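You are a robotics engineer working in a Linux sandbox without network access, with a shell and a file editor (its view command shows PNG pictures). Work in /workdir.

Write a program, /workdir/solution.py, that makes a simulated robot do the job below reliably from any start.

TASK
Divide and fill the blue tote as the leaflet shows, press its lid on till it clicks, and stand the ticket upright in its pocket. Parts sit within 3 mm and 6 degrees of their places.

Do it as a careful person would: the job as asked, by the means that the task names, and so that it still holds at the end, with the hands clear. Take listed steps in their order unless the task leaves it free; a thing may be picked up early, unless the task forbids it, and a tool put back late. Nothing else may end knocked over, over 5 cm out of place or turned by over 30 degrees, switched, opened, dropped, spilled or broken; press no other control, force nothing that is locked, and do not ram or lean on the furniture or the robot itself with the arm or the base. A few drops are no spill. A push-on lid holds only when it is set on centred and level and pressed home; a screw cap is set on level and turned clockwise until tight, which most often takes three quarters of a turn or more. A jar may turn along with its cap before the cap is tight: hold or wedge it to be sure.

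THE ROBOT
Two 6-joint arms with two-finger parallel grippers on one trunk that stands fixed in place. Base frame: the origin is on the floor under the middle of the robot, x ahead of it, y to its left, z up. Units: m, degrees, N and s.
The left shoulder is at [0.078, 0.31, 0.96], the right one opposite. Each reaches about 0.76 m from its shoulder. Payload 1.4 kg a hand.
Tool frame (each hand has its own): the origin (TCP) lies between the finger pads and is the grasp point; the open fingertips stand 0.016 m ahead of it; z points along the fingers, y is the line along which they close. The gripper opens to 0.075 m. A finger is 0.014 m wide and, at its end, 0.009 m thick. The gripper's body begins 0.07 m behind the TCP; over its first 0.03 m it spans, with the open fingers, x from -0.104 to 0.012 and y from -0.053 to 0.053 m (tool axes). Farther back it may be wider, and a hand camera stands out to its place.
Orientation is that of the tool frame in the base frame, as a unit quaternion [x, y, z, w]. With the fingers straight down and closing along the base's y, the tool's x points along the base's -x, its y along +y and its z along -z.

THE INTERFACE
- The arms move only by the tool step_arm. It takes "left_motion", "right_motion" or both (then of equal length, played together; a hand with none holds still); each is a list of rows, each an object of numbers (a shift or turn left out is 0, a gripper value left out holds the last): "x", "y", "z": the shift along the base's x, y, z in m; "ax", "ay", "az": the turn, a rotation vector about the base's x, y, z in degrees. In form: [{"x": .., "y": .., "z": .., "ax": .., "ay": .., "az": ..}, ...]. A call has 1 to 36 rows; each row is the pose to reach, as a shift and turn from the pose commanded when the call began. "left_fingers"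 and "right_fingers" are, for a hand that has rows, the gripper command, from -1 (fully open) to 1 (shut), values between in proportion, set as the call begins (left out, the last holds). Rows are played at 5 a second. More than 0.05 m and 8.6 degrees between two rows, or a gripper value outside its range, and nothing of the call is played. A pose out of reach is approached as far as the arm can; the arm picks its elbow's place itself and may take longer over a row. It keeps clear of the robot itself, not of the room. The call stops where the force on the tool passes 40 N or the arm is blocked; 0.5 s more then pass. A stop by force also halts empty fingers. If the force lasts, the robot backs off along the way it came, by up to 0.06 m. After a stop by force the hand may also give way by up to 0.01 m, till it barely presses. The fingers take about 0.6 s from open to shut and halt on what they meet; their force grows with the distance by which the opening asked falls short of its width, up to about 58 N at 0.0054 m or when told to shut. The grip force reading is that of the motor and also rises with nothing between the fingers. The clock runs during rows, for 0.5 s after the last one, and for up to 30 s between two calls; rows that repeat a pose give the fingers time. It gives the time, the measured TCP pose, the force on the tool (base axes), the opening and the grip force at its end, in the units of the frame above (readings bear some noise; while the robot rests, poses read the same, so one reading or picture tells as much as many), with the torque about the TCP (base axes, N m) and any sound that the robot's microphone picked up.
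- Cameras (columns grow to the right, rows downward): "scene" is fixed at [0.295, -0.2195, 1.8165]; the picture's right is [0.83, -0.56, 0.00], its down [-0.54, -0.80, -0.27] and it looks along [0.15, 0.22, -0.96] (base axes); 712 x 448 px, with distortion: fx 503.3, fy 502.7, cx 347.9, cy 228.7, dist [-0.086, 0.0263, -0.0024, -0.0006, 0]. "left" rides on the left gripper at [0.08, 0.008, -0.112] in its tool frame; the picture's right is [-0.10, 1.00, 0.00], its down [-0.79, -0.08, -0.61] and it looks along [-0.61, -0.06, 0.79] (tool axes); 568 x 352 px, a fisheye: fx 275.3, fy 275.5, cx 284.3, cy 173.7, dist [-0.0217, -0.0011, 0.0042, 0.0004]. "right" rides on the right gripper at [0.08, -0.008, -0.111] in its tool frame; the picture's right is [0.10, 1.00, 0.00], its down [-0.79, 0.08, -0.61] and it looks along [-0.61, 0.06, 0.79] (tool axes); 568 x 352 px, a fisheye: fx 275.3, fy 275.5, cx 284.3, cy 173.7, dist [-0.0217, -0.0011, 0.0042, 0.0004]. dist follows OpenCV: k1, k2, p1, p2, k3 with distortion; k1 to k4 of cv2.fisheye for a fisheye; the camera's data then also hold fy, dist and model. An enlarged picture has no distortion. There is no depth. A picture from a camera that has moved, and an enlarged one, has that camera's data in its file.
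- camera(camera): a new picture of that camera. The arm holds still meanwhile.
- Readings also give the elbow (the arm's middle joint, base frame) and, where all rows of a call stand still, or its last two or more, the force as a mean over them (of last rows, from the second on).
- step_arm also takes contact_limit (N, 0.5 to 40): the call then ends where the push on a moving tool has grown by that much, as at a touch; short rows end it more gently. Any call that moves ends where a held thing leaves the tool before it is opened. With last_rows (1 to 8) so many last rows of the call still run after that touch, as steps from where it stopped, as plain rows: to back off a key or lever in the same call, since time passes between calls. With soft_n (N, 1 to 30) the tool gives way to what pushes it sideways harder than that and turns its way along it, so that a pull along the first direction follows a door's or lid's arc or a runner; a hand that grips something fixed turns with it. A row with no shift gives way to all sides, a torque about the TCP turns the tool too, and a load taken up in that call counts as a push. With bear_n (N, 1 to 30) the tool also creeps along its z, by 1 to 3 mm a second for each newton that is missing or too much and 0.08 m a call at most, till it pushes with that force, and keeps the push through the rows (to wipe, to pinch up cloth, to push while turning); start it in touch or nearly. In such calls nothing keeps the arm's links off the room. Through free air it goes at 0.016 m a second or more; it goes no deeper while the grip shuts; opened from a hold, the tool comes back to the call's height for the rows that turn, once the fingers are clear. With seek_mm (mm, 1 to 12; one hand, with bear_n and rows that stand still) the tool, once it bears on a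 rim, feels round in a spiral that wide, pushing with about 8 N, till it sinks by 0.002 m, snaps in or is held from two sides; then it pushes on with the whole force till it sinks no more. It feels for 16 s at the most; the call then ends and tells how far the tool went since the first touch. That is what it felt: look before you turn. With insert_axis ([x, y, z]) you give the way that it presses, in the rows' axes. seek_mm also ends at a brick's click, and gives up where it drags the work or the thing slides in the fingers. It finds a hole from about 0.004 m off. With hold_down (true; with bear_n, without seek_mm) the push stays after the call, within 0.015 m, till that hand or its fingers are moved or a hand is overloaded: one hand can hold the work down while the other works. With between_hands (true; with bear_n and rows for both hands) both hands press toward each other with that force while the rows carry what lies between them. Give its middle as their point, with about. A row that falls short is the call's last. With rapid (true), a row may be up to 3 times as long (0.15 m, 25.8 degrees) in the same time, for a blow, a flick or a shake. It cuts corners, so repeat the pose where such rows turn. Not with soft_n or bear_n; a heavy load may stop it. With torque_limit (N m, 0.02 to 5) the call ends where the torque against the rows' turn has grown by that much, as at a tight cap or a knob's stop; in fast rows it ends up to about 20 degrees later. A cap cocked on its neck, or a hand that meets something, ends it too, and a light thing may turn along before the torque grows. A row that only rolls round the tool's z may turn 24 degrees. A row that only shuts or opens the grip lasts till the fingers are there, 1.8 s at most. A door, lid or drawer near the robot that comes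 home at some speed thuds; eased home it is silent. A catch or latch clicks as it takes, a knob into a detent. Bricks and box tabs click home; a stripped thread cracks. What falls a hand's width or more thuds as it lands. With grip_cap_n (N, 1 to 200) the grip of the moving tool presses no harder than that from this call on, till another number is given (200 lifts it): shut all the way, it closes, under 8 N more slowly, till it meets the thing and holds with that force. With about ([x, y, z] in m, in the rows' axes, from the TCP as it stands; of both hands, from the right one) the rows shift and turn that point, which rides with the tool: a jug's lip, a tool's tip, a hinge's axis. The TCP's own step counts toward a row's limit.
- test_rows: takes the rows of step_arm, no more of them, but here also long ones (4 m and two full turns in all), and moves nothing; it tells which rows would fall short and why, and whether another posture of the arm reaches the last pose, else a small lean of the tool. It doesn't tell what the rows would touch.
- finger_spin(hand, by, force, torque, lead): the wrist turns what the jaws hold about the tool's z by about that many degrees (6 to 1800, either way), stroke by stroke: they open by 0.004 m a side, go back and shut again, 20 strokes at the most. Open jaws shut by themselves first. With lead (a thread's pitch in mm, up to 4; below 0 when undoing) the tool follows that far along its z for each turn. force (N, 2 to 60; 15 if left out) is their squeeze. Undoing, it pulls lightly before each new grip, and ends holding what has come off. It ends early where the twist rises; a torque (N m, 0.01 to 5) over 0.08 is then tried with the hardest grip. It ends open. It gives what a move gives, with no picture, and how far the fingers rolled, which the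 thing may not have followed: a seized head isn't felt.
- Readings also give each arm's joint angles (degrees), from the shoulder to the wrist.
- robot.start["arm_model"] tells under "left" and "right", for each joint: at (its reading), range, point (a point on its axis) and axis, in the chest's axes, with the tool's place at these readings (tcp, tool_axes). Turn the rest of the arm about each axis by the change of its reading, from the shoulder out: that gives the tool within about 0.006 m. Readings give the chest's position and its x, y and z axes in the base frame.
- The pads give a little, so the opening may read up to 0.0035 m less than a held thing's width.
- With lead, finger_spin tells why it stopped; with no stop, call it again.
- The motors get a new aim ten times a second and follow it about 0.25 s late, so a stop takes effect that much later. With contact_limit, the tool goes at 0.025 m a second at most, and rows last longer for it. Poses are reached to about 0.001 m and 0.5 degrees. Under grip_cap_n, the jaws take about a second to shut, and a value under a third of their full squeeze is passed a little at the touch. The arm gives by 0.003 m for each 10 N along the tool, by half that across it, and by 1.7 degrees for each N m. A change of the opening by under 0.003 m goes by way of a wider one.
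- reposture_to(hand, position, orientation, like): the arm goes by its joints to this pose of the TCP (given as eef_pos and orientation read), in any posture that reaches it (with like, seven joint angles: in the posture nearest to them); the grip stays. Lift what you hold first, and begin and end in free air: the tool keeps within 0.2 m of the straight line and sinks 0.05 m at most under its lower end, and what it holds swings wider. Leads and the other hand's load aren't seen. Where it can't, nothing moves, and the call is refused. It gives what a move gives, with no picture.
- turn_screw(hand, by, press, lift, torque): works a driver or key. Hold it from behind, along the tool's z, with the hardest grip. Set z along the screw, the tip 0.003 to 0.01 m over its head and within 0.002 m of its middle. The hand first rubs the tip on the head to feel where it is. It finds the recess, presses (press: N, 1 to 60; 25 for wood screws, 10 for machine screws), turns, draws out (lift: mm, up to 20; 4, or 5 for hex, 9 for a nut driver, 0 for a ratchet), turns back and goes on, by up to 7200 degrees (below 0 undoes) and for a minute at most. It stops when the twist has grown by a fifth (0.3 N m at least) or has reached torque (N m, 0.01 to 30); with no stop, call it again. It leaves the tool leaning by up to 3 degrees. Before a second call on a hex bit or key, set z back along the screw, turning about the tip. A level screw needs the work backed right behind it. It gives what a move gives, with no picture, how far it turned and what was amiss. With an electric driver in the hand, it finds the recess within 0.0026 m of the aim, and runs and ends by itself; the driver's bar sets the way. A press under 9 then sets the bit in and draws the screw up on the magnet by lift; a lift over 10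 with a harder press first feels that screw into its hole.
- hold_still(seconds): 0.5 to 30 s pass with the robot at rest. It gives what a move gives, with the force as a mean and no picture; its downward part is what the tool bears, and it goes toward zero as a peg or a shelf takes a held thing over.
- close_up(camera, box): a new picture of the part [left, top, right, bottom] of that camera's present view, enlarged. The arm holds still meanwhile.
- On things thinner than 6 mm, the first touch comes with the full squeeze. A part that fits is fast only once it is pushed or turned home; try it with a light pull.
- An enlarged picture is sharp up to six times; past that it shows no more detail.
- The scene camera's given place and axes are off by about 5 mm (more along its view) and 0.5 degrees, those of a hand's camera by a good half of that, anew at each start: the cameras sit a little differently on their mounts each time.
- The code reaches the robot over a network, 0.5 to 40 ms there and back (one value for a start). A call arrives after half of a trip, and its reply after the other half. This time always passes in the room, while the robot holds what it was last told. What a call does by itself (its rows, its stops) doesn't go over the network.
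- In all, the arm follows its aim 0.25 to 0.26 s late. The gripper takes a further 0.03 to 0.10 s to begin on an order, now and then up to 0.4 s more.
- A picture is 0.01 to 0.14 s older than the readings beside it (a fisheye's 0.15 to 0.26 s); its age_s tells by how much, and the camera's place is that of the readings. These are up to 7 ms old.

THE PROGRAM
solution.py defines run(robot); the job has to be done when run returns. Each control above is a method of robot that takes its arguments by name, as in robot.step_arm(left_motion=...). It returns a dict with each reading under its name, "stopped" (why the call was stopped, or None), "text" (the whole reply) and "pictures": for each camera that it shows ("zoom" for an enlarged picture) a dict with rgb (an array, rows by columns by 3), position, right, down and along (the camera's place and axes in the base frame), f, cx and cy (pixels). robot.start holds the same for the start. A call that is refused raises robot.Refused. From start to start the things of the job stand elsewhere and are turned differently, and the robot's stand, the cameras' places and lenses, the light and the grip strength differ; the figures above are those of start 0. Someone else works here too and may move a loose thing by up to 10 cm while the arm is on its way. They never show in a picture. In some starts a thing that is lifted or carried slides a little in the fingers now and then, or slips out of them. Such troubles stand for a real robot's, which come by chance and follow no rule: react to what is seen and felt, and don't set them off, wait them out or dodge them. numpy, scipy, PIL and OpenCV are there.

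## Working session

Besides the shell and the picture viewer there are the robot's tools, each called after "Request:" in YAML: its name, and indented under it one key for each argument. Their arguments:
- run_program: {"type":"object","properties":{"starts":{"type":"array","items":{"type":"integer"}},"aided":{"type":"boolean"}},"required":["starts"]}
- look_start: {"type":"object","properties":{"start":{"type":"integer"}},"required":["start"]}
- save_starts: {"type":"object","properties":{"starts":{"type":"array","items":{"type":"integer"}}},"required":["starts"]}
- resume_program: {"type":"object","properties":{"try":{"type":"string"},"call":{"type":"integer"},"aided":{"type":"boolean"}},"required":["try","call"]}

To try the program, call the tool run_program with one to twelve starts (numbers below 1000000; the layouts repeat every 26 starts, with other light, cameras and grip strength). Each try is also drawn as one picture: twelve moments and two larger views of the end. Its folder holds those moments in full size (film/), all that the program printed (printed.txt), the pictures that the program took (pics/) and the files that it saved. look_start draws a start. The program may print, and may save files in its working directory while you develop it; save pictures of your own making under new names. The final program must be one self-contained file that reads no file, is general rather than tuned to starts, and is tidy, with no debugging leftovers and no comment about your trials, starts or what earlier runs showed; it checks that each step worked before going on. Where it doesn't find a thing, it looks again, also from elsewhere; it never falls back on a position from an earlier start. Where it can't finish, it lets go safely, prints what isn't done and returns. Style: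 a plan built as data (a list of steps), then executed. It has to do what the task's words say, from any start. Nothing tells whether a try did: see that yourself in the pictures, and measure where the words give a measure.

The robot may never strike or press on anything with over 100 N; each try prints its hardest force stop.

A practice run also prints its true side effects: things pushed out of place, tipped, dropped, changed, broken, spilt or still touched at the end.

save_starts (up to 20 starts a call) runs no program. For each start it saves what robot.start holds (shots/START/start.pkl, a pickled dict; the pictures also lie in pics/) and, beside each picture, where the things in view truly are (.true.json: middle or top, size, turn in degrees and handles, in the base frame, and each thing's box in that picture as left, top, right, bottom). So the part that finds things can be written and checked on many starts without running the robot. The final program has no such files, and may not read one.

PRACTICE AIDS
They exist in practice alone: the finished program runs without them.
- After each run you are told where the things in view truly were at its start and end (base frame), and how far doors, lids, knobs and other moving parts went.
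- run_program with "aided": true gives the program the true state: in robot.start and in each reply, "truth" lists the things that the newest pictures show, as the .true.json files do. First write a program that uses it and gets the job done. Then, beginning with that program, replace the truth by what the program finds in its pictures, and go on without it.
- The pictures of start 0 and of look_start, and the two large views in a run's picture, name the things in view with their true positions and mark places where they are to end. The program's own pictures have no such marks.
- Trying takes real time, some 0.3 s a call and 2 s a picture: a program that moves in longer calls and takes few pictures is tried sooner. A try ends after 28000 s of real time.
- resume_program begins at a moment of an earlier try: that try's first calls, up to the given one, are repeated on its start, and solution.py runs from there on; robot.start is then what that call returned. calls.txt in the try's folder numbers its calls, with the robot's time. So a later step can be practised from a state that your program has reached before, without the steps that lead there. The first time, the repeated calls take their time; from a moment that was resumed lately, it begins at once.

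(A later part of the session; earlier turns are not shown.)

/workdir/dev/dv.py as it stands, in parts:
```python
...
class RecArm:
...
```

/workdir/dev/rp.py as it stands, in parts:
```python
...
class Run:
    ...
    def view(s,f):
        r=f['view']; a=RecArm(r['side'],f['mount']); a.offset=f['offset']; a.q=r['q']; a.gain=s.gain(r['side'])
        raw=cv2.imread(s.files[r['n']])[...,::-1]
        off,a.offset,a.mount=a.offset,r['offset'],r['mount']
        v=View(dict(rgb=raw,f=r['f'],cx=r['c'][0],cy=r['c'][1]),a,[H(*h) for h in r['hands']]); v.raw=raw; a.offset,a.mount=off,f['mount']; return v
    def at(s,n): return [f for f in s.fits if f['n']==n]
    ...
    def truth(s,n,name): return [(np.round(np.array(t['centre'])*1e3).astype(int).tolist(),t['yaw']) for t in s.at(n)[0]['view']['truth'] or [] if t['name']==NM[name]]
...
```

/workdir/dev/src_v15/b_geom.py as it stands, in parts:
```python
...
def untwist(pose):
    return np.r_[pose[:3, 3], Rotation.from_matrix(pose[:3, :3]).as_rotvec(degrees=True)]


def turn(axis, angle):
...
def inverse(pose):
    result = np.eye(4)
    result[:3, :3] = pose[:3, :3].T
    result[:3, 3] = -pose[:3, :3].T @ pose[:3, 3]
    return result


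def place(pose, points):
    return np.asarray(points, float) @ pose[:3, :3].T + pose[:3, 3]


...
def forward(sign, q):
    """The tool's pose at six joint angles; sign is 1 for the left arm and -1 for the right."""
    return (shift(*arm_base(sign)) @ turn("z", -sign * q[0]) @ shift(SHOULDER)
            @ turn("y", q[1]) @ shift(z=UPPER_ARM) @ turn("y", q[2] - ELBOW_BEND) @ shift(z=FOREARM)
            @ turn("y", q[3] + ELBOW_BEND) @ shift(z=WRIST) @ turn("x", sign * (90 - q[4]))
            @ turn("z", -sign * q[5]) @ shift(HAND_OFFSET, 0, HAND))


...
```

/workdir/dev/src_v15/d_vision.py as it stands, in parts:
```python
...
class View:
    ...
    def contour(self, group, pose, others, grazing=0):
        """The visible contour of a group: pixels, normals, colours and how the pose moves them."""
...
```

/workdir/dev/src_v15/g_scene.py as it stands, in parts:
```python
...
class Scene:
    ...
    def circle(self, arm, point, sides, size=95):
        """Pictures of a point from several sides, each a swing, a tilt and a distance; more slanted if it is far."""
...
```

```bash
cd /workdir/dev; cat > t83.py <<'E'
from rp import *
r=Run('052_start244')
for f in r.fits:
    if 143<=f['n']<=215 and f['last']:
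        a=RecArm(f['view']['side'],f['mount']); 
        tool=forward(1,f['view']['q']+f['offset'])
        if f['name']=='tote': print(f['n'],'tote %.2f'%f['score'],f['points'],np.round(untwist(f['pose']),1))
        else: print(f['n'],'   ',f['name'],'%.2f'%f['score'],f['points'],np.round(untwist(inverse(tool)@f['pose']@turn('x',180)),1), np.round(untwist(inverse(f['guess'])@f['pose']),1), r.truth(f['n'],'short divider'))
E
python3 t83.py | cut -c1-220 | head -80; cat src/d_vision.py
```

```text
145     short divider 0.76 88 [16.7 -0.  33.3 -0.1 30.2 -0.1] [ 0.  -0.  -0.  -0.1  0.   0.2] [([439, 114, 766], 59.0), ([466, 95, 816], 60.0)]
145     end 0.91 37 [ 1.6 -0.1  5.1 -0.1 29.8 -0.1] [ 1.1  0.  -0.  -0.   0.5 -0. ] [([439, 114, 766], 59.0), ([466, 95, 816], 60.0)]
145     end 0.91 37 [ 1.6 -0.1  5.1 -0.1 29.8 -0.1] [ 1.1 -0.  -0.  -0.   0.5 -0. ] [([439, 114, 766], 59.0), ([466, 95, 816], 60.0)]
145     short divider 0.81 90 [17.5  0.  32.9 -0.2 29.8 -0.1] [-0.  -0.1  0.  -0.1  0.  -0. ] [([439, 114, 766], 59.0), ([466, 95, 816], 60.0)]
145 tote 0.88 459 [473.4  79.5 743.   -0.2   1.3 -33.8]
147     short divider 0.81 92 [17.5 -0.1 32.9 -0.1 29.8 -0. ] [ 0.  -0.1 -0.  -0.1  0.   0.1] [([439, 114, 766], 59.0), ([468, 97, 804], 59.0)]
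147     end 0.87 37 [ 1.7 -0.1  5.1 -0.1 29.8 -0. ] [ 0.1 -0.  -0.  -0.  -0.1 -0. ] [([439, 114, 766], 59.0), ([468, 97, 804], 59.0)]
147     end 0.87 37 [ 1.7 -0.1  5.1 -0.1 29.8 -0. ] [ 0.1 -0.  -0.  -0.  -0.1 -0. ] [([439, 114, 766], 59.0), ([468, 97, 804], 59.0)]
147     short divider 0.82 92 [17.6 -0.  32.9 -0.2 29.8 -0. ] [ 0.  -0.1 -0.  -0.1  0.   0. ] [([439, 114, 766], 59.0), ([468, 97, 804], 59.0)]
147 tote 0.89 452 [473.9  79.8 743.   -0.1   1.3 -33.8]
149     short divider 0.81 92 [17.6 -0.1 32.9 -0.1 29.8 -0. ] [ 0.  -0.1  0.  -0.1  0.   0.1] [([439, 114, 766], 59.0), ([469, 95, 806], 59.0)]
149     end 0.91 37 [ 1.6 -0.2  5.1 -0.1 29.8 -0. ] [-0.1  0.   0.   0.   0.   0. ] [([439, 114, 766], 59.0), ([469, 95, 806], 59.0)]
149     end 0.91 37 [ 1.6 -0.2  5.1 -0.1 29.8 -0. ] [-0.1 -0.   0.   0.   0.   0. ] [([439, 114, 766], 59.0), ([469, 95, 806], 59.0)]
149     short divider 0.82 92 [17.5 -0.1 32.9 -0.2 29.8 -0. ] [ 0.  -0.  -0.  -0.1  0.   0. ] [([439, 114, 766], 59.0), ([469, 95, 806], 59.0)]
149 tote 0.90 454 [473.4  78.9 743.5  -0.1   1.4 -33.9]
151     short divider 0.80 89 [17.5 -0.1 32.9 -0.1 29.8 -0. ] [ 0.  -0.1 -0.  -0.1  0.   0.1] [([439, 114, 766], 59.0), ([467, 97, 802], 59.0)]
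151     end 0.88 37 [ 0.8 -0.2  5.6 -0.1 29.  -0. ] [-0.9 -0.   0.   0.   0.8  0. ] [([439, 114, 766], 59.0), ([467, 97, 802], 59.0)]
151     end 0.89 37 [ 0.7 -0.2  5.6 -0.1 28.9 -0. ] [-1.  -0.   0.  -0.   0.8  0. ] [([439, 114, 766], 59.0), ([467, 97, 802], 59.0)]
151     short divider 0.77 90 [16.3 -0.1 33.6 -0.2 29.  -0.1] [ 0.  -0.  -0.  -0.   0.   0.1] [([439, 114, 766], 59.0), ([467, 97, 802], 59.0)]
151 tote 0.89 453 [473.1  78.8 743.3  -0.1   1.5 -34.1]
153     short divider 0.79 90 [16.3 -0.1 33.6 -0.1 29.  -0.1] [ 0.  -0.1 -0.  -0.1  0.   0.1] [([439, 114, 766], 59.0), ([467, 96, 803], 58.0)]
153     end 0.89 37 [ 1.6 -0.2  5.1 -0.1 29.8 -0.1] [ 1.   0.  -0.  -0.  -0.8 -0. ] [([439, 114, 766], 59.0), ([467, 96, 803], 58.0)]
153     end 0.88 37 [ 1.7 -0.2  5.1 -0.1 29.8 -0.1] [ 1.  -0.  -0.   0.  -0.9  0. ] [([439, 114, 766], 59.0), ([467, 96, 803], 58.0)]
153     short divider 0.82 91 [17.5 -0.  32.9 -0.2 29.8 -0.1] [ 0.  -0.1 -0.  -0.1  0.  -0. ] [([439, 114, 766], 59.0), ([467, 96, 803], 58.0)]
153 tote 0.89 452 [474.2  78.2 743.6  -0.1   1.3 -34.2]
157     short divider 0.80 97 [18.5 -0.1 34.5 -0.3 29.8  0.1] [-0.  -0.   0.  -0.3 -0.  -0. ] [([437, 114, 766], 58.0), ([463, 99, 812], 58.0)]
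157     end 0.90 37 [ 1.5 -0.3  7.4 -0.3 30.6  0.1] [-1.2  0.   0.   0.  -0.8  0. ] [([437, 114, 766], 58.0), ([463, 99, 812], 58.0)]
157     end 0.90 37 [ 1.5 -0.3  7.4 -0.3 30.6  0.1] [-1.3  0.   0.  -0.  -0.8  0. ] [([437, 114, 766], 58.0), ([463, 99, 812], 58.0)]
157     short divider 0.83 94 [17.8 -0.1 34.9 -0.4 30.6  0.1] [ 0.  -0.1 -0.  -0.1  0.   0.1] [([437, 114, 766], 58.0), ([463, 99, 812], 58.0)]
157 tote 0.88 456 [471.3  78.6 743.5  -0.2   1.2 -35.4]
159     short divider 0.75 89 [17.8 -0.2 34.9 -0.1 30.6 -0. ] [ 0.  -0.1  0.  -0.1  0.   0.1] [([437, 114, 766], 58.0), ([465, 97, 802], 57.0)]
159     end 0.87 37 [-0.6 -0.3  8.6 -0.1 28.7 -0. ] [-2.4  0.   0.   0.   1.9 -0. ] [([437, 114, 766], 58.0), ([465, 97, 802], 57.0)]
159     end 0.87 37 [-0.6 -0.3  8.6 -0.1 28.6 -0. ] [-2.5 -0.   0.  -0.   2.  -0. ] [([437, 114, 766], 58.0), ([465, 97, 802], 57.0)]
159     short divider 0.74 89 [14.8 -0.3 36.6 -0.2 28.7 -0.2] [ 0.   0.  -0.  -0.1  0.   0.2] [([437, 114, 766], 58.0), ([465, 97, 802], 57.0)]
159 tote 0.89 453 [471.8  78.1 743.8  -0.    1.4 -35.6]
161     short divider 0.70 90 [14.8 -0.3 36.6 -0.2 28.7 -0.2] [ 0.  -0.2 -0.  -0.1  0.   0.3] [([437, 114, 766], 57.0), ([468, 99, 805], 57.0)]
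161     end 0.90 37 [ 1.3 -0.3  7.6 -0.1 30.5 -0.2] [ 2.1  0.  -0.  -0.  -1.8  0. ] [([437, 114, 766], 57.0), ([468, 99, 805], 57.0)]
161     end 0.90 37 [ 1.4 -0.3  7.5 -0.1 30.5 -0.2] [ 2.2  0.  -0.   0.  -1.9  0. ] [([437, 114, 766], 57.0), ([468, 99, 805], 57.0)]
161     short divider 0.78 93 [17.6 -0.1 35.1 -0.2 30.5 -0.1] [ 0.  -0.2  0.  -0.1  0.  -0.1] [([437, 114, 766], 57.0), ([468, 99, 805], 57.0)]
161 tote 0.89 451 [471.5  77.8 743.6  -0.1   1.3 -35.7]
163     short divider 0.76 88 [17.6 -0.2 35.1 -0.1 30.5 -0.1] [ 0.   0.   0.  -0.1  0.   0.1] [([437, 114, 766], 57.0), ([462, 98, 802], 57.0)]
163     end 0.82 37 [ 0.8 -0.3  7.9 -0.1 30.  -0.1] [-0.6  0.   0.   0.   0.5  0. ] [([437, 114, 766], 57.0), ([462, 98, 802], 57.0)]
163     end 0.84 37 [ 0.8 -0.3  7.9 -0.1 30.  -0.1] [-0.6 -0.   0.   0.   0.5  0. ] [([437, 114, 766], 57.0), ([462, 98, 802], 57.0)]
163     short divider 0.76 90 [16.8 -0.2 35.6 -0.2 30.  -0.1] [ 0.  -0.  -0.  -0.1  0.   0.1] [([437, 114, 766], 57.0), ([462, 98, 802], 57.0)]
163 tote 0.89 453 [471.6  78.4 743.3  -0.1   1.4 -35.6]
165     short divider 0.72 89 [16.8 -0.3 35.6 -0.1 30.  -0.1] [ 0.  -0.  -0.  -0.1  0.   0.1] [([437, 114, 766], 57.0), ([463, 98, 801], 57.0)]
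165     end 0.91 37 [-0.4 -0.3  8.6 -0.1 28.8 -0.1] [-1.4  0.   0.   0.   1.2  0. ] [([437, 114, 766], 57.0), ([463, 98, 801], 57.0)]
165     end 0.92 37 [-0.5 -0.3  8.6 -0.1 28.7 -0.1] [-1.5 -0.   0.  -0.   1.3  0. ] [([437, 114, 766], 57.0), ([463, 98, 801], 57.0)]
165     short divider 0.73 86 [15.  -0.3 36.6 -0.2 28.8 -0.2] [ 0.   0.  -0.  -0.   0.   0.1] [([437, 114, 766], 57.0), ([463, 98, 801], 57.0)]
165 tote 0.88 452 [470.8  78.  743.4  -0.    1.4 -35.8]
167     short divider 0.71 90 [15.  -0.4 36.6 -0.1 28.8 -0.2] [ 0.  -0.  -0.  -0.1  0.   0.2] [([437, 113, 766], 57.0), ([461, 98, 803], 57.0)]
167     end 0.91 37 [ 1.2 -0.4  7.7 -0.1 30.4 -0.2] [ 1.8 -0.  -0.  -0.  -1.6 -0. ] [([437, 113, 766], 57.0), ([461, 98, 803], 57.0)]
167     end 0.91 37 [ 1.2 -0.4  7.7 -0.1 30.4 -0.2] [ 1.9  0.  -0.   0.  -1.7  0. ] [([437, 113, 766], 57.0), ([461, 98, 803], 57.0)]
167     short divider 0.77 90 [17.4 -0.2 35.3 -0.2 30.4 -0.1] [ 0.  -0.2  0.  -0.1  0.  -0.1] [([437, 113, 766], 57.0), ([461, 98, 803], 57.0)]
167 tote 0.88 452 [471.2  77.7 742.9  -0.    1.3 -36.1]
169     short divider 0.72 85 [17.4 -0.3 35.3 -0.1 30.4 -0.1] [ 0.  -0.   0.  -0.1  0.   0.1] [([437, 113, 766], 57.0), ([463, 96, 799], 56.0)]
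169     end 0.47 37 [ 1.2 -0.3  7.7 -0.1 30.4 -0.1] [-0. -0. -0.  0.  0.  0.] [([437, 113, 766], 57.0), ([463, 96, 799], 56.0)]
169     end 0.78 37 [-2.8 -0.3 10.  -0.1 26.4 -0. ] [-4.7 -0.   0.  -0.   4.   0. ] [([437, 113, 766], 57.0), ([463, 96, 799], 56.0)]
169     short divider 0.70 84 [11.4 -0.4 38.7 -0.2 26.4 -0.3] [ 0.   0.2 -0.   0.   0.   0.3] [([437, 113, 766], 57.0), ([463, 96, 799], 56.0)]
169 tote 0.88 453 [471.   77.6 743.3  -0.1   1.3 -36. ]
171     short divider 0.62 89 [11.4 -0.5 38.7 -0.1 26.4 -0.4] [ 0.  -0.  -0.  -0.   0.   0.4] [([436, 113, 766], 57.0), ([468, 99, 806], 56.0)]
171     end 0.45 37 [-2.8 -0.5 10.  -0.1 26.5 -0.4] [-0.   0.   0.  -0.  -0.1 -0. ] [([436, 113, 766], 57.0), ([468, 99, 806], 56.0)]
171     end 0.80 37 [ 1.3 -0.5  8.  -0.1 30.7 -0.4] [ 4.6 -0.  -0.   0.  -4.3  0. ] [([436, 113, 766], 57.0), ([468, 99, 806], 56.0)]
171     short divider 0.74 97 [17.7 -0.1 35.5 -0.2 30.7 -0.1] [-0.  -0.4  0.  -0.2 -0.  -0.2] [([436, 113, 766], 57.0), ([468, 99, 806], 56.0)]
171 tote 0.88 450 [471.3  76.4 743.8  -0.1   1.1 -36.2]
175     short divider 0.76 95 [17.7 -0.2 35.5 -0.2 30.7  0. ] [ 0.   0.   0.  -0.2 -0.   0.1] [([436, 113, 766], 57.0), ([457, 98, 810], 56.0)]
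175     end 0.91 37 [ 1.5 -0.4  7.9 -0.2 30.8  0. ] [ 0.2  0.  -0.  -0.  -0.1 -0. ] [([436, 113, 766], 57.0), ([457, 98, 810], 56.0)]
175     end 0.91 37 [ 1.5 -0.4  7.9 -0.2 30.8  0. ] [ 0.2  0.  -0.  -0.  -0.1 -0. ] [([436, 113, 766], 57.0), ([457, 98, 810], 56.0)]
175     short divider 0.82 96 [17.9 -0.2 35.4 -0.4 30.8  0. ] [ 0.  -0.1  0.  -0.1  0.   0. ] [([436, 113, 766], 57.0), ([457, 98, 810], 56.0)]
175 tote 0.90 456 [470.2  77.9 743.   -0.1   1.5 -36.2]
177     short divider 0.78 89 [17.9 -0.2 35.4 -0.1 30.8 -0. ] [ 0.  -0.2  0.  -0.1  0.   0.1] [([436, 113, 766], 57.0), ([458, 98, 801], 56.0)]
177     end 0.70 37 [-0.3 -0.3  8.9 -0.1 29.1 -0. ] [-2.   0.   0.  -0.   1.7 -0. ] [([436, 113, 766], 57.0), ([458, 98, 801], 56.0)]
177     end 0.75 37 [-0.4 -0.3  9.  -0.1 29.  -0. ] [-2.2 -0.   0.   0.   1.8 -0. ] [([436, 113, 766], 57.0), ([458, 98, 801], 56.0)]
177     short divider 0.75 86 [15.3 -0.3 36.9 -0.2 29.1 -0.2] [ 0.   0.  -0.  -0.1  0.   0.2] [([436, 113, 766], 57.0), ([458, 98, 801], 56.0)]
177 tote 0.88 453 [470.3  77.5 743.2   0.    1.4 -36.3]
179     short divider 0.70 91 [15.3 -0.4 36.9 -0.2 29.1 -0.1] [ 0.  -0.1 -0.  -0.1  0.   0.2] [([436, 112, 766], 56.0), ([463, 97, 805], 56.0)]
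179     end 0.94 37 [ 1.3 -0.4  8.1 -0.2 30.7 -0.1] [ 1.8  0.  -0.   0.  -1.5  0. ] [([436, 112, 766], 56.0), ([463, 97, 805], 56.0)]
179     end 0.94 37 [ 1.3 -0.4  8.  -0.2 30.7 -0.1] [ 1.8 -0.  -0.   0.  -1.6  0. ] [([436, 112, 766], 56.0), ([463, 97, 805], 56.0)]
179     short divider 0.78 95 [17.6 -0.2 35.6 -0.3 30.7 -0.1] [ 0.  -0.2  0.  -0.1  0.  -0.1] [([436, 112, 766], 56.0), ([463, 97, 805], 56.0)]
179 tote 0.89 451 [469.9  76.  743.2  -0.1   1.3 -36.6]
# ---------------------------------------------------------------- finding things in pictures

def ramp(value, low, high):
    return np.clip((value - low) / (high - low), 0, 1)


def white_balance(rgb):
    """A hand camera's gain for each colour, from the grey body of the gripper at the bottom of its picture."""
    body = rgb[-27:-2, 240:330].mean((0, 1))
    return np.float32(np.sqrt(40 * body.mean()) * np.array([1.02, 1, 0.98]) / body)


def likeness(colour, rgb):
    """How well each pixel suits a thing of that colour, from 0 to 1."""
    red, green, blue = np.moveaxis(rgb, -1, 0)
    bright = np.maximum(np.maximum(red, green), blue)
    scale = bright + 15
    if colour == "blue":
        return ramp((blue - np.maximum(red, green)) / scale, 0.15, 0.35)
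    if colour == "red":
        return ramp((red - np.maximum(green, blue)) / scale, 0.25, 0.45)
    if colour == "yellow":
        yellow = (np.minimum(red, green) - blue) / scale
        return 0.35 * ramp(yellow, 0, 0.15) + 0.65 * ramp(yellow, 0.3, 0.45)
    if colour == "wood":
        return ramp((red - blue) / scale, 0.12, 0.22) * ramp((green - blue) / scale, 0.5, 0.4) * ramp(bright, 30, 90)
    plain = ramp((bright - np.minimum(np.minimum(red, green), blue)) / scale, 0.35, 0.2)
    if colour == "grey":
        return plain * ramp((blue - red) / scale, -0.18, -0.06) * ramp(bright, 45, 75)
    if colour == "steel":
        return plain * ramp((blue - red) / scale, -0.3, -0.15)
    if colour == "paper":
        return np.maximum(likeness("grey", rgb), ramp((green - np.maximum(red, blue)) / scale, 0.05, 0.2))
    if colour == "black":
        return plain * ramp(bright, 140, 95)
    return np.ones_like(bright)


def edge_strength(step, inside, outside):
    """How much a colour step looks like the border of a thing whose colour lies inside."""
    return step / (step + 10) * inside * (1 - 0.4 * outside)


def peaks(totals, grid, floor, yaws, count):
    """The standing poses with the highest totals, given for each yaw and grid point."""
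    best, found = totals.max(0), []
    while len(found) < count and best.max() > 0.25:
        index = np.unravel_index(best.argmax(), best.shape)
        found.append(standing(*grid[index][:2], floor, yaws[totals[:, index[0], index[1]].argmax()]))
        best[np.linalg.norm(grid - grid[index], axis=2) < 20] = 0
    return found


class View:
    """An enlarged picture of a hand camera, with the part that the hands leave free."""

    def __init__(self, picture, arm, hands):
        self.arm, self.q = arm, arm.q
        self.focal, self.centre = picture["f"], np.array([picture["cx"], picture["cy"]])
        self.rgb = cv2.GaussianBlur(np.minimum(picture["rgb"] * arm.gain, 255 * arm.gain.min()), (0, 0), 0.8)
        self.free = np.zeros(self.rgb.shape[:2], np.uint8)
        self.free[4:-4, 4:-4] = 1
        for hand in hands:
            for piece in hand_pieces(hand.width):
                pixels, depth = self.project(place(hand.pose, piece))
                if depth.min() > 5:
                    hull = cv2.convexHull(pixels.clip(-1e4, 1e4).astype(np.int32))
                    cv2.fillConvexPoly(self.free, hull, 0)
                    cv2.polylines(self.free, [hull], True, 0, int(4 * self.focal / max(depth.mean(), 120)) + 1)

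    @property
    def eye(self):
        return self.arm.eye_at(self.q)

    def project(self, points):
        local = place(inverse(self.eye), points)
        return self.centre + self.focal * local[..., :2] / np.maximum(local[..., 2:], 1), local[..., 2]

    def sample(self, image, pixels, mode=cv2.INTER_LINEAR):
        return cv2.remap(image, pixels.astype(np.float32), None, mode)

    def shows(self, points):
        pixels, depth = self.project(points)
        free = self.sample(self.free, pixels.reshape(-1, *pixels.shape[-2:]), cv2.INTER_NEAREST)
        return (depth > 20) & (free.reshape(depth.shape) > 0)

    def lattice(self, area, height, cell):
        """A level grid of points over as much of an area as the view shows."""
        def grid(low, high, step):
            return np.stack(np.meshgrid(*map(np.arange, low, high, (step, step)), height), -1)[:, :, 0]

        rough = grid(*area, 15).reshape(-1, 3)
        rough = rough[self.shows(rough), :2] if self.shows(rough).any() else rough[:1, :2]
        return grid(rough.min(0) - 15, rough.max(0) + 15, cell)

    def search(self, group, floor, area, yaws, cell, count):
        """Likely standing poses of a group within `area`, from the edge of its top face."""
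        height = group[0][0].height
        group = [(shape, pose) for shape, pose in group if abs(shape.height - height) < 8]
        grid = self.lattice(area, floor + height, cell)
        seen = self.shows(grid)
        plan = self.sample(self.rgb, self.project(grid)[0])
        directions = [np.array([np.cos(a), np.sin(a)]) for a in np.arange(16) * np.pi / 8]
        slack = np.ones((3, 3) if len(yaws) > 1 else (1, 1), np.uint8)

        def moved(image, by):
            return cv2.warpAffine(image, np.float32([[1, 0, -by[0]], [0, 1, -by[1]]]), image.shape[1::-1],
                                  borderMode=cv2.BORDER_REPLICATE)

        steps = [np.linalg.norm(moved(plan, way) - moved(plan, -way), axis=2) for way in directions[:8]]
        evidence = {}
        for colour in {shape.colour for shape, _ in group}:
            like = likeness(colour, plan)
            for k, way in enumerate(directions):
                strength = edge_strength(steps[k % 8], moved(like, -way), moved(like, way))
                evidence[colour, k] = np.pad(cv2.dilate(np.where(seen, strength, np.float32(0.15)), slack), 100)
        totals = np.zeros((len(yaws),) + seen.shape, np.float32)
        rows, columns = seen.shape
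        for total, yaw in zip(totals, yaws):
            used = 0
            for shape, pose in group:
                pose = turn("z", yaw) @ pose
                points, normals = shape.top_edge()
                for point, normal in zip(place(pose, points), normals @ pose[:3, :3].T):
                    column, row = np.round(point[:2] / cell).astype(int) + 100
                    facing = evidence[shape.colour, round(bearing(normal) / 22.5) % 16]
                    total += facing[row:row + rows, column:column + columns]
                used += len(points)
            total /= used
        return peaks(totals, grid, floor, yaws, count)

    def search_toppled(self, tube, offset, floor, area, count):
        """Likely places of a tube that lies or leans, from the two lines and two arcs that bound it."""
        grid = self.lattice(area, floor + place(offset, [0, 0, 30])[2], 3)
        like = likeness(tube.colour.replace("chrome", "steel"), self.sample(self.rgb, self.project(grid)[0]))
        likely = self.shows(grid) & (cv2.dilate(like, None) > 0.4)
        middles = np.resize(grid[likely], (likely.sum() // 100 + 1, 100, 3))
        sight, yaws = self.eye[:3, 3] - middles, np.arange(0, 180 if tilt_of(offset) > 80 else 360, 12)
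        totals = np.zeros((len(yaws),) + likely.shape, np.float32)
        for total, yaw in zip(totals, yaws):
            axis = (turn("z", yaw) @ offset)[:3, 2]
            side = np.cross(axis, sight)
            side /= np.linalg.norm(side, axis=2, keepdims=True)
            front = np.cross(side, axis) * np.sign(sight @ axis)[..., None]
            border = [(along * axis + sign * tube.radius * side, sign * side)
                      for along in (-20, 0, 20) for sign in (-1, 1)]
            for end, across in itertools.product((-1, 1), (-0.5, 0.5)):
                spoke = across * side - 0.87 * end * front
                border.append((30 * end * axis + tube.radius * spoke, 0.6 * (end * axis + spoke)))
            for point, outward in border:
                pixels = [self.project(middles + point + way * outward)[0] for way in (-2.2, 2.2)]
                rgb = np.stack([self.sample(self.rgb, at) for at in pixels])
                strength = edge_strength(np.linalg.norm(rgb[0] - rgb[1], axis=2) / 2, *likeness(tube.colour, rgb))
                strength[self.sample(self.free, pixels[0], cv2.INTER_NEAREST) == 0] = 0.15
                total[likely] += strength.ravel()[:likely.sum()] / len(border)
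        return peaks(totals, grid, floor, yaws, count)

    def contour(self, group, pose, others, grazing=0):
        """The visible contour of a group: pixels, normals, colours and how the pose moves them."""
        eye = self.eye[:3, 3]
        bodies = [(shape, pose @ offset) for shape, offset in group] + list(others)
        parts, colours = [], []
        for index, (shape, at) in enumerate(bodies[:len(group)]):
            points, along, outward = shape.outline(place(inverse(at), eye), grazing)
            points, along, outward = place(at, points), along @ at[:3, :3].T, outward @ at[:3, :3].T
            keep = self.shows(points) if len(points) else np.zeros(0, bool)
            for other, there in bodies[:index] + bodies[index + 1:]:
                local = inverse(there)
                keep[keep] = ~other.hides(place(local, eye), place(local, points[keep]))
            parts.append(np.stack([points, along, outward])[:, keep])
            colours += [shape.colour] * keep.sum()
        points, along, outward = np.concatenate(parts, axis=1)
        pixels, depth = self.project(points)
        tangent = self.project(points + 0.1 * along)[0] - pixels
        normal = tangent[:, ::-1] * [1, -1] / (np.linalg.norm(tangent, axis=1, keepdims=True) + 1e-12)
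        normal *= np.sign(((self.project(points + 0.1 * outward)[0] - pixels) * normal).sum(1))[:, None]
        local = place(inverse(pose), points)
        slope = np.stack([((self.project(place(pose @ twist(step), local))[0] - pixels) * normal).sum(1) / 0.01
                          for step in 0.01 * np.eye(6)], 1)
        return pixels, normal, np.array(colours), slope, depth

    def belies(self, group, pose):
        """Whether a tube's match lies on paper, which is paler than the table, or is a glint seen end-on or dull."""
        (shape, offset), = group
        eye = place(inverse(pose @ offset), self.eye[:3, 3])
        pixels, normal, _, _, depth = self.contour(group, pose, ())
        pale = self.rgb.min(2)
        table = np.average(pale, weights=likeness("wood", self.rgb) + 1e-6)
        rings = [pixels + normal * (step * self.focal / depth)[:, None] for step in (4, -2, -4, -6, -8, -10)]
        beside, *within = self.sample(pale, np.array(rings)) / table
        dim, bright = np.percentile(within, (10, 90))
        faint = bright < max(1.25, dim + 0.5) or abs(eye[2]) > 1.7 * np.hypot(*eye[:2])
        return np.median(beside) > 1.2 or shape is GLINT and faint

    def edges(self, pixels, normal, colours, reach):
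        """The strongest edges along each normal: their offsets in pixels and their strengths."""
        offsets = np.arange(-reach - 3, reach + 4)
        line = pixels[:, None] + offsets[None, :, None] * normal[:, None]
        across = (normal[:, ::-1] * [1, -1])[:, None]
        rgb = sum(self.sample(self.rgb, line + k * across) for k in (-1.5, 0, 1.5)) / 3
        like = np.zeros(rgb.shape[:2], np.float32)
        for colour in set(colours):
            like[colours == colour] = likeness(colour, rgb[colours == colour])
        step = np.linalg.norm(rgb[:, 2:] - rgb[:, :-2], axis=2)
        before, peak, after = step[:, 1:-3], step[:, 2:-2], step[:, 3:-1]
        strength = edge_strength(peak, np.maximum(like[:, 1:-5], like[:, 2:-4]), like[:, 5:-1])
        strength *= (peak >= before) & (peak > after) & (self.sample(self.free, line[:, 3:-3], cv2.INTER_NEAREST) > 0)
        exact = offsets[3:-3] + 0.5 * (before - after) / np.minimum(before - 2 * peak + after, -1e-6)
        best = np.argsort(-strength, axis=1)[:, :6]
        return np.take_along_axis(exact, best, 1), np.take_along_axis(strength, best, 1)

    def fit(self, group, guess, spread, others=()):
        """Match a group to the picture; a blue wall seen at a flat angle may mirror the table and not show."""
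        def likelihood(match):
            return match.merit - 0.02 * np.square(untwist(inverse(guess) @ match.pose) / spread).sum()

        grazings = (0, 0.2) if group[0][0].colour == "blue" else (0,)
        return max((self.match(group, guess, spread, others, grazing) for grazing in grazings), key=likelihood)

    def fit_end(self, divider, pose):
        """How a divider that is held edge-on has slid along the pads and turned about them."""
        pads = shift(z=divider.height - 6)
        spreads = [(1.5 * scale, 0.02, 0.1, 0.02, 2.5 * scale, 0.02) for scale in (1, 3)]
        matches = [self.fit([(End(divider), inverse(pads))], pose @ pads, spread) for spread in spreads]
        return next((match for match in matches if match.score > 0.7), matches[0]).pose @ inverse(pads)

    def match(self, group, guess, spread, others, grazing):
        """Lay a group's contour on the picture's edges, from a guess with the given standard deviations."""
        random = np.random.default_rng(0)
        pose, prior = guess, np.diag(1 / np.square(np.array(spread, float)))
        scatter = np.linalg.inv(prior)
        for stage in range(4):
            pixels, normal, colours, slope, depth = self.contour(group, pose, others, grazing)
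            if len(pixels) < 20:
                return Match(guess, prior, 0.0, len(pixels))
            blur = np.sqrt(((slope @ scatter) * slope).sum(1))
            offsets, strengths = self.edges(pixels, normal, colours, int(np.clip(2.5 * np.percentile(blur, 90), 4, 90)))
            away = untwist(inverse(guess) @ pose)
            change = np.zeros(6)
            if stage < 2:
                some = slice(None, None, len(pixels) // 150 + 1)
                for _ in range(3):
                    width = np.maximum(0.4 * np.sqrt(((slope[some] @ scatter) * slope[some]).sum(1)), 1.2)[:, None]
                    trials = np.vstack([change, random.multivariate_normal(change, scatter, 400)])
                    miss = ((trials @ slope[some].T)[..., None] - offsets[some]) / width
                    merit = (strengths[some] / (1 + miss**2)).max(2).mean(1)
                    merit -= 0.004 * (((trials + away) @ prior) * (trials + away)).sum(1)
                    elite = trials[np.argsort(-merit)[:12]]
                    scatter = 0.2 * scatter + 0.6 * np.cov(elite.T)
                    change = elite[:3].mean(0)
            unit = np.maximum(0.25 * self.focal / depth, 0.8)
            for width in (3, 2, 1.5, 1, 1) if stage else ():
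                miss = offsets - (slope @ change)[:, None]
                merit = strengths / (1 + (miss / (width * unit[:, None]))**2)**2
                pick = np.arange(len(pixels)), merit.argmax(1)
                weight = merit[pick] / (1.5 * unit)**2
                information = slope.T @ (weight[:, None] * slope) + prior
                change += np.linalg.solve(information, slope.T @ (weight * miss[pick]) - prior @ (away + change))
            pose = pose @ twist(change)
            if stage:
                scatter = 9 * np.linalg.inv(information)
        return Match(pose, information, float(np.minimum(merit[pick] / 0.4, 1).mean()), len(pixels))


class Match:
    """A fitted pose, its information matrix, and the share of its contour points that lie on edges."""

    def __init__(self, pose, information, score, points):
        self.pose, self.information, self.score, self.points = pose, information, score, points
        self.merit = score * points / (points + 100)

    def flipped(self):
        signs = np.array([-1, -1, 1, -1, -1, 1])
        return Match(self.pose @ turn("z", 180), self.information * np.outer(signs, signs), self.score, self.points)
```

```bash
cd /workdir/dev; python3 t83.py | cut -c1-130 | sed -n 80,170p | grep " end "; grep -n "class End" -A28 src/c_shapes.py; cat > t84.py <<'E'
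from rp import *
r=Run('052_start244')
ims=[]
for n in (153,169,171,181,183,189):
    F=[f for f in r.at(n) if f['name']=='end']; v=r.view(F[0]); k=3
    im=cv2.resize(np.ascontiguousarray(v.raw[...,::-1]),None,fx=k,fy=k,interpolation=cv2.INTER_CUBIC)
    P=[]
    for j,f in enumerate(F):
        p=v.contour(f['G'],f['pose'],f['O'])[0]; P.append(p)
        for u in p: cv2.circle(im,tuple(np.round(((u+.5)*k-.5)*8).astype(int)),10,[(0,255,0),(0,0,255)][j%2],-1,cv2.LINE_AA,3)
    c=(np.vstack(P).mean(0)*k).astype(int)
    im=cv2.copyMakeBorder(im,400,400,400,400,cv2.BORDER_CONSTANT)
    ims.append(im[c[1]+400-330:c[1]+400+330,c[0]+400-200:c[0]+400+200])
cv2.imwrite('/tmp/m.png',np.vstack([np.hstack(ims[:3]),np.hstack(ims[3:])]))
E
python3 t84.py
```

```text
181     end 0.50 37 [ 1.3 -0.4  8.1 -0.1 30.7 -0. ] [-0.  0.  0.  0. -0.  0.] [([435, 111, 766], 56.0), ([460, 95, 798], 56.0)]
181     end 0.82 37 [-3.5 -0.4 10.9 -0.1 26.  -0. ] [-5.6 -0.   0.   0.   4.7  0. ] [([435, 111, 766], 56.0), ([460, 95, 798], 56.
183     end 0.62 37 [-2.7 -0.6 10.5 -0.1 26.9 -0.4] [ 1.  -0.  -0.  -0.  -0.9 -0. ] [([434, 110, 766], 56.0), ([465, 98, 806], 55.
183     end 0.76 37 [ 1.3 -0.6  8.6 -0.  30.9 -0.4] [ 5.3  0.  -0.  -0.  -5.   0. ] [([434, 110, 766], 56.0), ([465, 98, 806], 55.
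185     end 0.74 37 [-1.6 -0.3 10.3 -0.2 28.2 -0. ] [-3.3 -0.   0.   0.   2.8  0. ] [([434, 110, 766], 56.0), ([462, 92, 801], 55.
185     end 0.91 37 [-1.8 -0.3 10.4 -0.2 28.  -0. ] [-3.5  0.   0.  -0.   3.  -0. ] [([434, 110, 766], 56.0), ([462, 92, 801], 55.
187     end 0.91 37 [ 1.2 -0.5  8.8 -0.1 30.9 -0.3] [ 3.1  0.  -0.  -0.  -2.7 -0. ] [([433, 109, 766], 55.0), ([462, 96, 805], 55.
187     end 0.89 37 [ 1.3 -0.5  8.8 -0.1 31.  -0.3] [ 3.3 -0.  -0.  -0.  -2.9  0. ] [([433, 109, 766], 55.0), ([462, 96, 805], 55.
189     end 0.45 37 [ 1.2 -0.4  8.8 -0.1 30.9 -0.1] [-0.  0. -0.  0.  0.  0.] [([432, 108, 766], 55.0), ([456, 92, 797], 54.0)]
189     end 0.82 37 [-4.9 -0.4 12.5 -0.1 24.9 -0.1] [-7.1  0.   0.   0.   6.   0. ] [([432, 108, 766], 55.0), ([456, 92, 797], 54.
193     end 0.51 37 [-5.5 -0.9 12.7  0.1 24.3 -0.3] [-0.7  0.   0.   0.   0.5  0. ] [([432, 108, 766], 55.0), ([461, 97, 812], 54.
193     end 0.84 37 [ 1.2 -0.9  9.7  0.1 31.4 -0.3] [ 6.6 -0.  -0.   0.  -6.5  0. ] [([432, 108, 766], 55.0), ([461, 97, 812], 54.
195     end 0.81 37 [-0.2 -0.4 10.5 -0.2 30.  -0. ] [-1.6  0.   0.   0.   1.4  0. ] [([432, 108, 766], 55.0), ([454, 92, 802], 54.
195     end 0.84 37 [-0.3 -0.4 10.5 -0.2 29.9 -0. ] [-1.7 -0.   0.  -0.   1.5  0. ] [([432, 108, 766], 55.0), ([454, 92, 802], 54.
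197     end 0.80 37 [ 0.1 -0.6 10.3 -0.2 30.2 -0.1] [ 0.3 -0.  -0.  -0.  -0.2 -0. ] [([432, 107, 766], 54.0), ([454, 92, 802], 54.
197     end 0.79 37 [ 0.1 -0.6 10.3 -0.2 30.2 -0.1] [ 0.3  0.  -0.  -0.  -0.2 -0. ] [([432, 107, 766], 54.0), ([454, 92, 802], 54.
201     end 0.96 37 [ 1.3 -0.5  9.6 -0.2 31.4 -0.1] [ 1.4 -0.  -0.  -0.  -1.2 -0. ] [([432, 107, 766], 54.0), ([450, 96, 809], 54.
201     end 0.96 37 [ 1.3 -0.5  9.6 -0.2 31.4 -0.1] [ 1.4 -0.  -0.   0.  -1.2  0. ] [([432, 107, 766], 54.0), ([450, 96, 809], 54.
203     end 0.52 37 [ 1.3 -0.4  9.6 -0.2 31.4 -0. ] [-0.  0. -0.  0.  0.  0.] [([432, 107, 766], 54.0), ([453, 93, 800], 54.0)]
203     end 0.82 37 [-2.6 -0.4 12.  -0.2 27.6 -0. ] [-4.6 -0.   0.   0.   3.7 -0. ] [([432, 107, 766], 54.0), ([453, 93, 800], 54.
205     end 0.65 37 [-2.1 -0.6 11.7 -0.1 28.2 -0.3] [ 0.6 -0.  -0.  -0.  -0.5 -0. ] [([431, 106, 766], 54.0), ([458, 93, 805], 53.
205     end 0.81 37 [ 1.2 -0.6 10.  -0.1 31.5 -0.3] [ 4.3  0.  -0.  -0.  -3.8 -0. ] [([431, 106, 766], 54.0), ([458, 93, 805], 53.
207     end 0.48 37 [ 1.2 -0.5 10.  -0.1 31.4 -0. ] [ 0.  0. -0. -0.  0. -0.] [([431, 106, 766], 54.0), ([455, 90, 798], 54.0)]
207     end 0.77 37 [-4.5 -0.4 13.5 -0.1 25.9 -0. ] [-6.7 -0.   0.   0.   5.6 -0. ] [([431, 106, 766], 54.0), ([455, 90, 798], 54.
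209     end 0.61 37 [-4.2 -0.9 13.4  0.  26.3 -0.3] [ 0.3 -0.  -0.  -0.  -0.4 -0. ] [([429, 105, 766], 54.0), ([460, 93, 807], 53.
209     end 0.78 37 [ 1.1 -0.9 10.8  0.  31.7 -0.3] [ 6.2 -0.  -0.   0.  -5.9  0. ] [([429, 105, 766], 54.0), ([460, 93, 807], 53.
211     end 0.90 37 [ 1.2 -0.4 10.7 -0.2 31.7 -0. ] [ 0.1  0.  -0.  -0.   0.  -0. ] [([429, 105, 766], 54.0), ([449, 88, 805], 53.
211     end 0.93 37 [-0.7 -0.4 11.9 -0.2 29.9 -0. ] [-2.2 -0.   0.   0.   1.8 -0. ] [([429, 105, 766], 54.0), ([449, 88, 805], 53.
213     end 0.47 37 [ 1.2 -0.6 10.7 -0.1 31.6 -0. ] [ 0.   0.  -0.   0.   0.1 -0. ] [([429, 105, 766], 54.0), ([447, 91, 794], 53.
213     end 0.60 37 [-5.7 -0.6 15.  -0.1 36.4 -0. ] [-8.1  0.  -0.  -0.  -4.7 -0. ] [([429, 105, 766], 54.0), ([447, 91, 794], 53.
215     end 0.47 37 [ 1.2 -0.6 10.7 -0.1 31.6 -0. ] [-0.  0. -0.  0.  0.  0.] [([428, 104, 766], 53.0), ([451, 88, 800], 53.0)]
215     end 0.77 37 [-3.1 -0.6 13.4 -0.1 27.5 -0. ] [-5.1  0.   0.   0.   4.1 -0. ] [([428, 104, 766], 53.0), ([451, 88, 800], 53.
117:class End:
118-    """The chamfers at the near end of a divider that is seen edge-on."""
119-
120-    def __init__(self, divider):
121-        self.name, self.colour, self.half = "end", divider.colour, divider.high[:, 0].max()
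122-
123-    def outline(self, eye, grazing):
124-        marks = (self.half - 2, 0, 38), (self.half, 0, 36), (self.half, 0, 2)
125-        points = np.repeat(marks, (5, 16, 16 * (abs(eye[0]) > self.half + 4)), 0) * [np.sign(eye[0]), 1, 1]
126-        return points, np.tile([0, 1, 0], (len(points), 1)), np.sign(points * [1, 0, 0])
127-
128-
129-def slotted(name, colour, half, slots, low, high):
130-    """A divider, 3 thick and 38 high, with two slots from `low` to `high`."""
131-    ends = [-half] + [slot + side for slot in slots for side in (-1.85, 1.85)] + [half]
132-    tabs = [(x0, x1, -1.5, 1.5, 0, 38) for x0, x1 in zip(ends[::2], ends[1::2])]
133-    spine = (-half, half, -1.5, 1.5) + ((high, 38) if high < 38 else (0, low))
134-    return Blocks(name, colour, tabs + [spine], 0.5, 2.5)
135-
136-
137-POCKET = [(-37, 37, -62.5, -57.5, 0, 22), (-37, -33, -68, -57.5, 0, 22), (33, 37, -68, -57.5, 0, 22),
138-          (-37, -27, -68, -65.5, 0, 22), (27, 37, -68, -65.5, 0, 22), (-37, 37, -68, -65.5, 0, 8),
139-          (-37, 37, -68, -57.5, 0, 4)]
140-TOTE = Blocks("tote", "blue", [(-66, 66, -57.5, -54.5, 0, 44), (-66, 66, 54.5, 57.5, 0, 44),
141-                               (-66, -63, -57.5, 57.5, 0, 44), (63, 66, -57.5, 57.5, 0, 44),
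142-                               (-66, 66, -57.5, 57.5, 0, 4)] + POCKET, 0.85)
143-LID = Blocks("lid", "blue", [(-69.5, 69.5, -61, 61, 0, 32.2), (-32, 32, -6, 6, 32.2, 54)], 1.2)
144-CLOSED = Blocks("closed tote", "blue", [(-69.5, 69.5, -61, 61, 38, 70.2), (-32, 32, -6, 6, 70.2, 92),
145-                                        (-66, 66, -57.5, 57.5, 0, 38)] + POCKET, 1.1)
```

View /tmp/m.png

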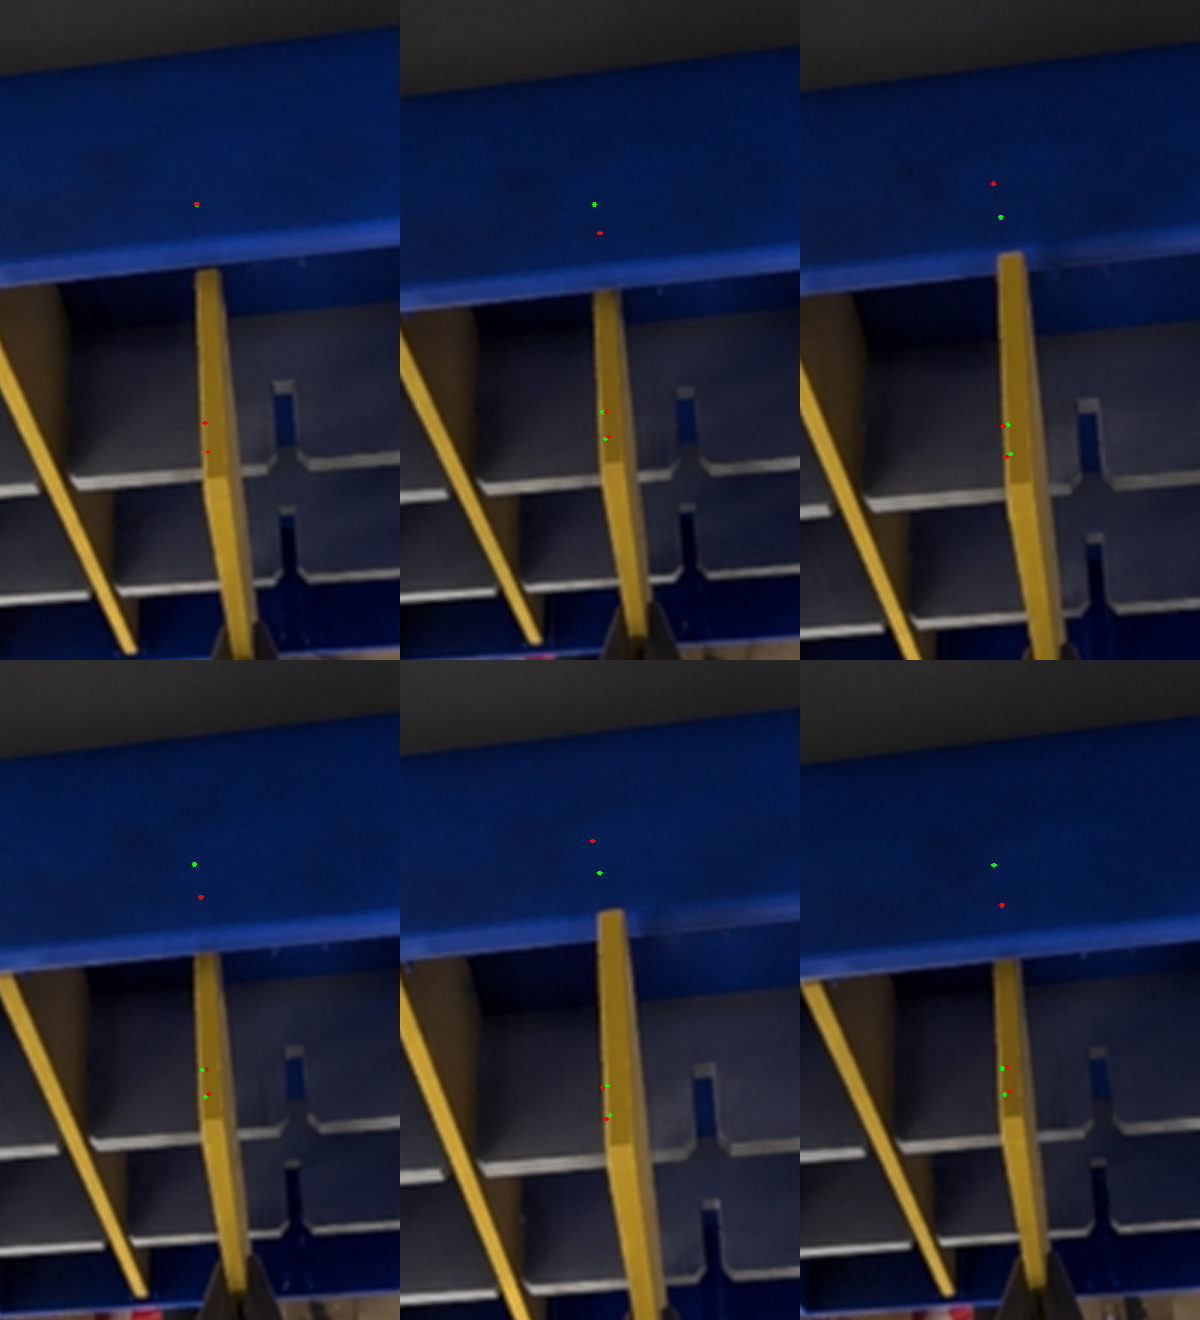

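```bash
cd /workdir/dev; cat > t85.py <<'E'
from rp import *
import sys
for name in sys.argv[1:]:
  for d in sorted(glob.glob('/workdir/runs/%s*'%name)):
    try: r=Run(d.split('/')[-1])
    except Exception as e: continue
    out=[]; lastn=-9
    for n in sorted({f['n'] for f in r.fits}):
        F=[f for f in r.at(n) if f['last']]
        if not any(f['name']=='end' for f in F) or not any(f['name']=='tote' for f in F): continue
        D=[f for f in F if 'divider' in f['name']][-1]; T=[f for f in F if f['name']=='tote'][-1]
        tr=D['view']['truth']
        if not tr: continue
        zs=[t['centre'][2]*1e3 for t in tr if t['name']==D['name']]
        if not zs: continue
        bel=place(inverse(T['pose'])@D['pose'],[0,0,19])[2]+743
        if n-lastn>8: out.append('| %s#%d'%(D['name'][0],n)); k=0
        k+=1
        if k<=3: out.append('%.0f'%(max(zs)-bel))
        lastn=n
    if out: print(d.split('/')[-1],' '.join(out))
E
python3 t85.py 052 050 049 047 046 044 043
```

```text
052_start242 | l#64 -1 -0 -0 | l#88 -1 1 0 | s#111 0 0 | s#130 -1 -2 -2
052_start243 | l#65 -1 -1 -1 | l#85 0 1 | s#103 -0 0 1 | s#132 -0 -0 -0
052_start244 | l#63 -1 -0 -1 | l#99 4 4 3 | s#121 -1 0 1 | s#145 -1 -1 -1
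050_start205 | l#63 -2 -1 -0 | l#86 3 3 3 | s#108 -0 0 | s#129 -1 0 0
050_start213 | l#64 0 0 1 | l#86 1 0 | s#104 1 -0 1 | s#131 -1 -3 -2
050_start214 | l#55 -0 0 | l#74 0 0 -0 | s#94 -1 -1 -1 | s#118 -0 -0 -0
049_start205 | l#65 -0 -1 1 | l#96 -0 -0 | s#114 -0 1 | s#137 -2 -2 -1
049_start206 | l#63 -1 -1 -2 | l#83 -1 -1 -1 | s#108 -0 -0 -0 | s#131 -1 -1 -1
049_start210 | l#60 0 -1 -0 | l#80 -0 -0 | s#98 -0 -3 -4 | s#122 -0 0 0
049_start220 | l#58 1 1 | l#78 -1 0 | s#95 -0 0 0 | s#118 -0 -0 -0
049_start229 | l#60 -2 -2 -2 | l#81 -1 -0 -1 | s#104 -1 -1 -1 | s#131 -0 -1
049_start231 | l#61 -0 0 0 | l#84 4 3 4 | s#104 -0 0 0 | s#127 -1 -1 -1
047_start230 | l#66 -0 -0 -0 | l#86 1 0 0 | s#108 -0 -0 -0 | s#131 -0 0 0
047_start231 | l#65 0 0 -0 | l#84 3 3 | s#102 2 2 1 | s#126 -1 -1 -0
047_start232 | l#79 -0 -1 | l#97 0 0 | s#115 1 0 0 | s#139 1 1
047_start233 | l#62 -2 -0 0 | l#83 -3 -1 -0 | s#103 -1 0 0 | s#133 2 1 1
047_start234 | l#79 -2 -2 -2 | l#101 1 0 1 | s#122 0 0 | s#142 1 1 1
047_start241 | l#66 -0 0 0 | l#86 0 0 -0 | s#110 -0 0 | s#129 -3 -2 -2
046_start206 | l#64 -3 -4 | l#83 1 1 -1 | s#105 1 1 0 | s#128 0 -0 -0
046_start215 | l#90 -1 0 | l#108 -1 -0 | s#126 -2 -3 -2 | s#148 -1 -1
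046_start229 | l#60 -2 -1 | l#78 -1 -0 -0 | s#103 -1 -0 0 | s#124 -0 1 1
044_start215 | l#82 -2 -2 -2 | l#102 -0 -1 -0 | s#122 0 1 0 | s#143 0 1 1
044_start218 | l#67 0 0 -0 | l#89 -1 -1 -1 | s#113 -1 -6 -6 | s#147 -2 -2 -2
044_start221 | l#80 0 -0 -1 | l#103 -0 0 | s#121 -0 -0 0 | s#143 -0 -1 0
044_start222 | l#58 -0 -0 | l#76 -1 -0 | s#94 -5 -5 | s#116 -3 -2
044_start223 | l#56 -3 -2 -4 | l#81 1 1 | s#99 -0 -1 | s#118 -0 -1
044_start224 | l#60 -0 -2 -0 | l#82 -0 -1 0 | s#104 -1 0 -0 | s#131 -1 -1
044_start225 | l#62 -1 0 0 | l#85 -0 -1 -0 | s#107 -0 -1 -0 | s#132 0 -0
044_start226 | l#57 -1 -0 -0 | l#79 -0 -0 -0 | s#99 -0 -1 -0 | s#121 0 -0 -0
043_start204 | l#66 -1 -0 -1 | l#92 3 4 4 | s#114 2 2 2 | s#146 2 1 1
043_start206 | l#64 -6 -6 | l#83 -0 -0 0 | s#111 -0 -1 -1 | s#138 -4 -4
043_start213 | l#62 -0 -1 | l#82 -1 -0 0 | s#102 -5 -5 -5 | s#124 -1 -5 -5
043_start214 | l#59 -0 1 0 | l#82 -0 -1 | s#100 0 0 | s#118 -2 -1 -1
043_start215 | l#82 -1 -1 -1 | l#102 -0 -2 -0 | s#124 -2 -1 -0 | s#149 1 1 1
043_start216 | l#62 -1 -0 | l#82 -1 -1 -0 | s#107 -1 -1 -0 | s#130 -0 -1
043_start217 | l#65 -3 -3 -2 | l#90 -1 0 | s#108 -0 -0 -0 | s#140 -1 -2
043_start218 | l#68 -0 -0 -0 | l#88 -7 -5 -6 | s#120 -2 -1 | s#141 -2 -2 -1
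043_start219 | l#61 0 0 | l#80 -0 1 | s#99 -0 0 0 | s#121 -1 -1 -1
043_start220 | l#65 0 0 -0 | l#87 1 1 -0 | s#106 0 0 1 | s#125 0 0 0
```

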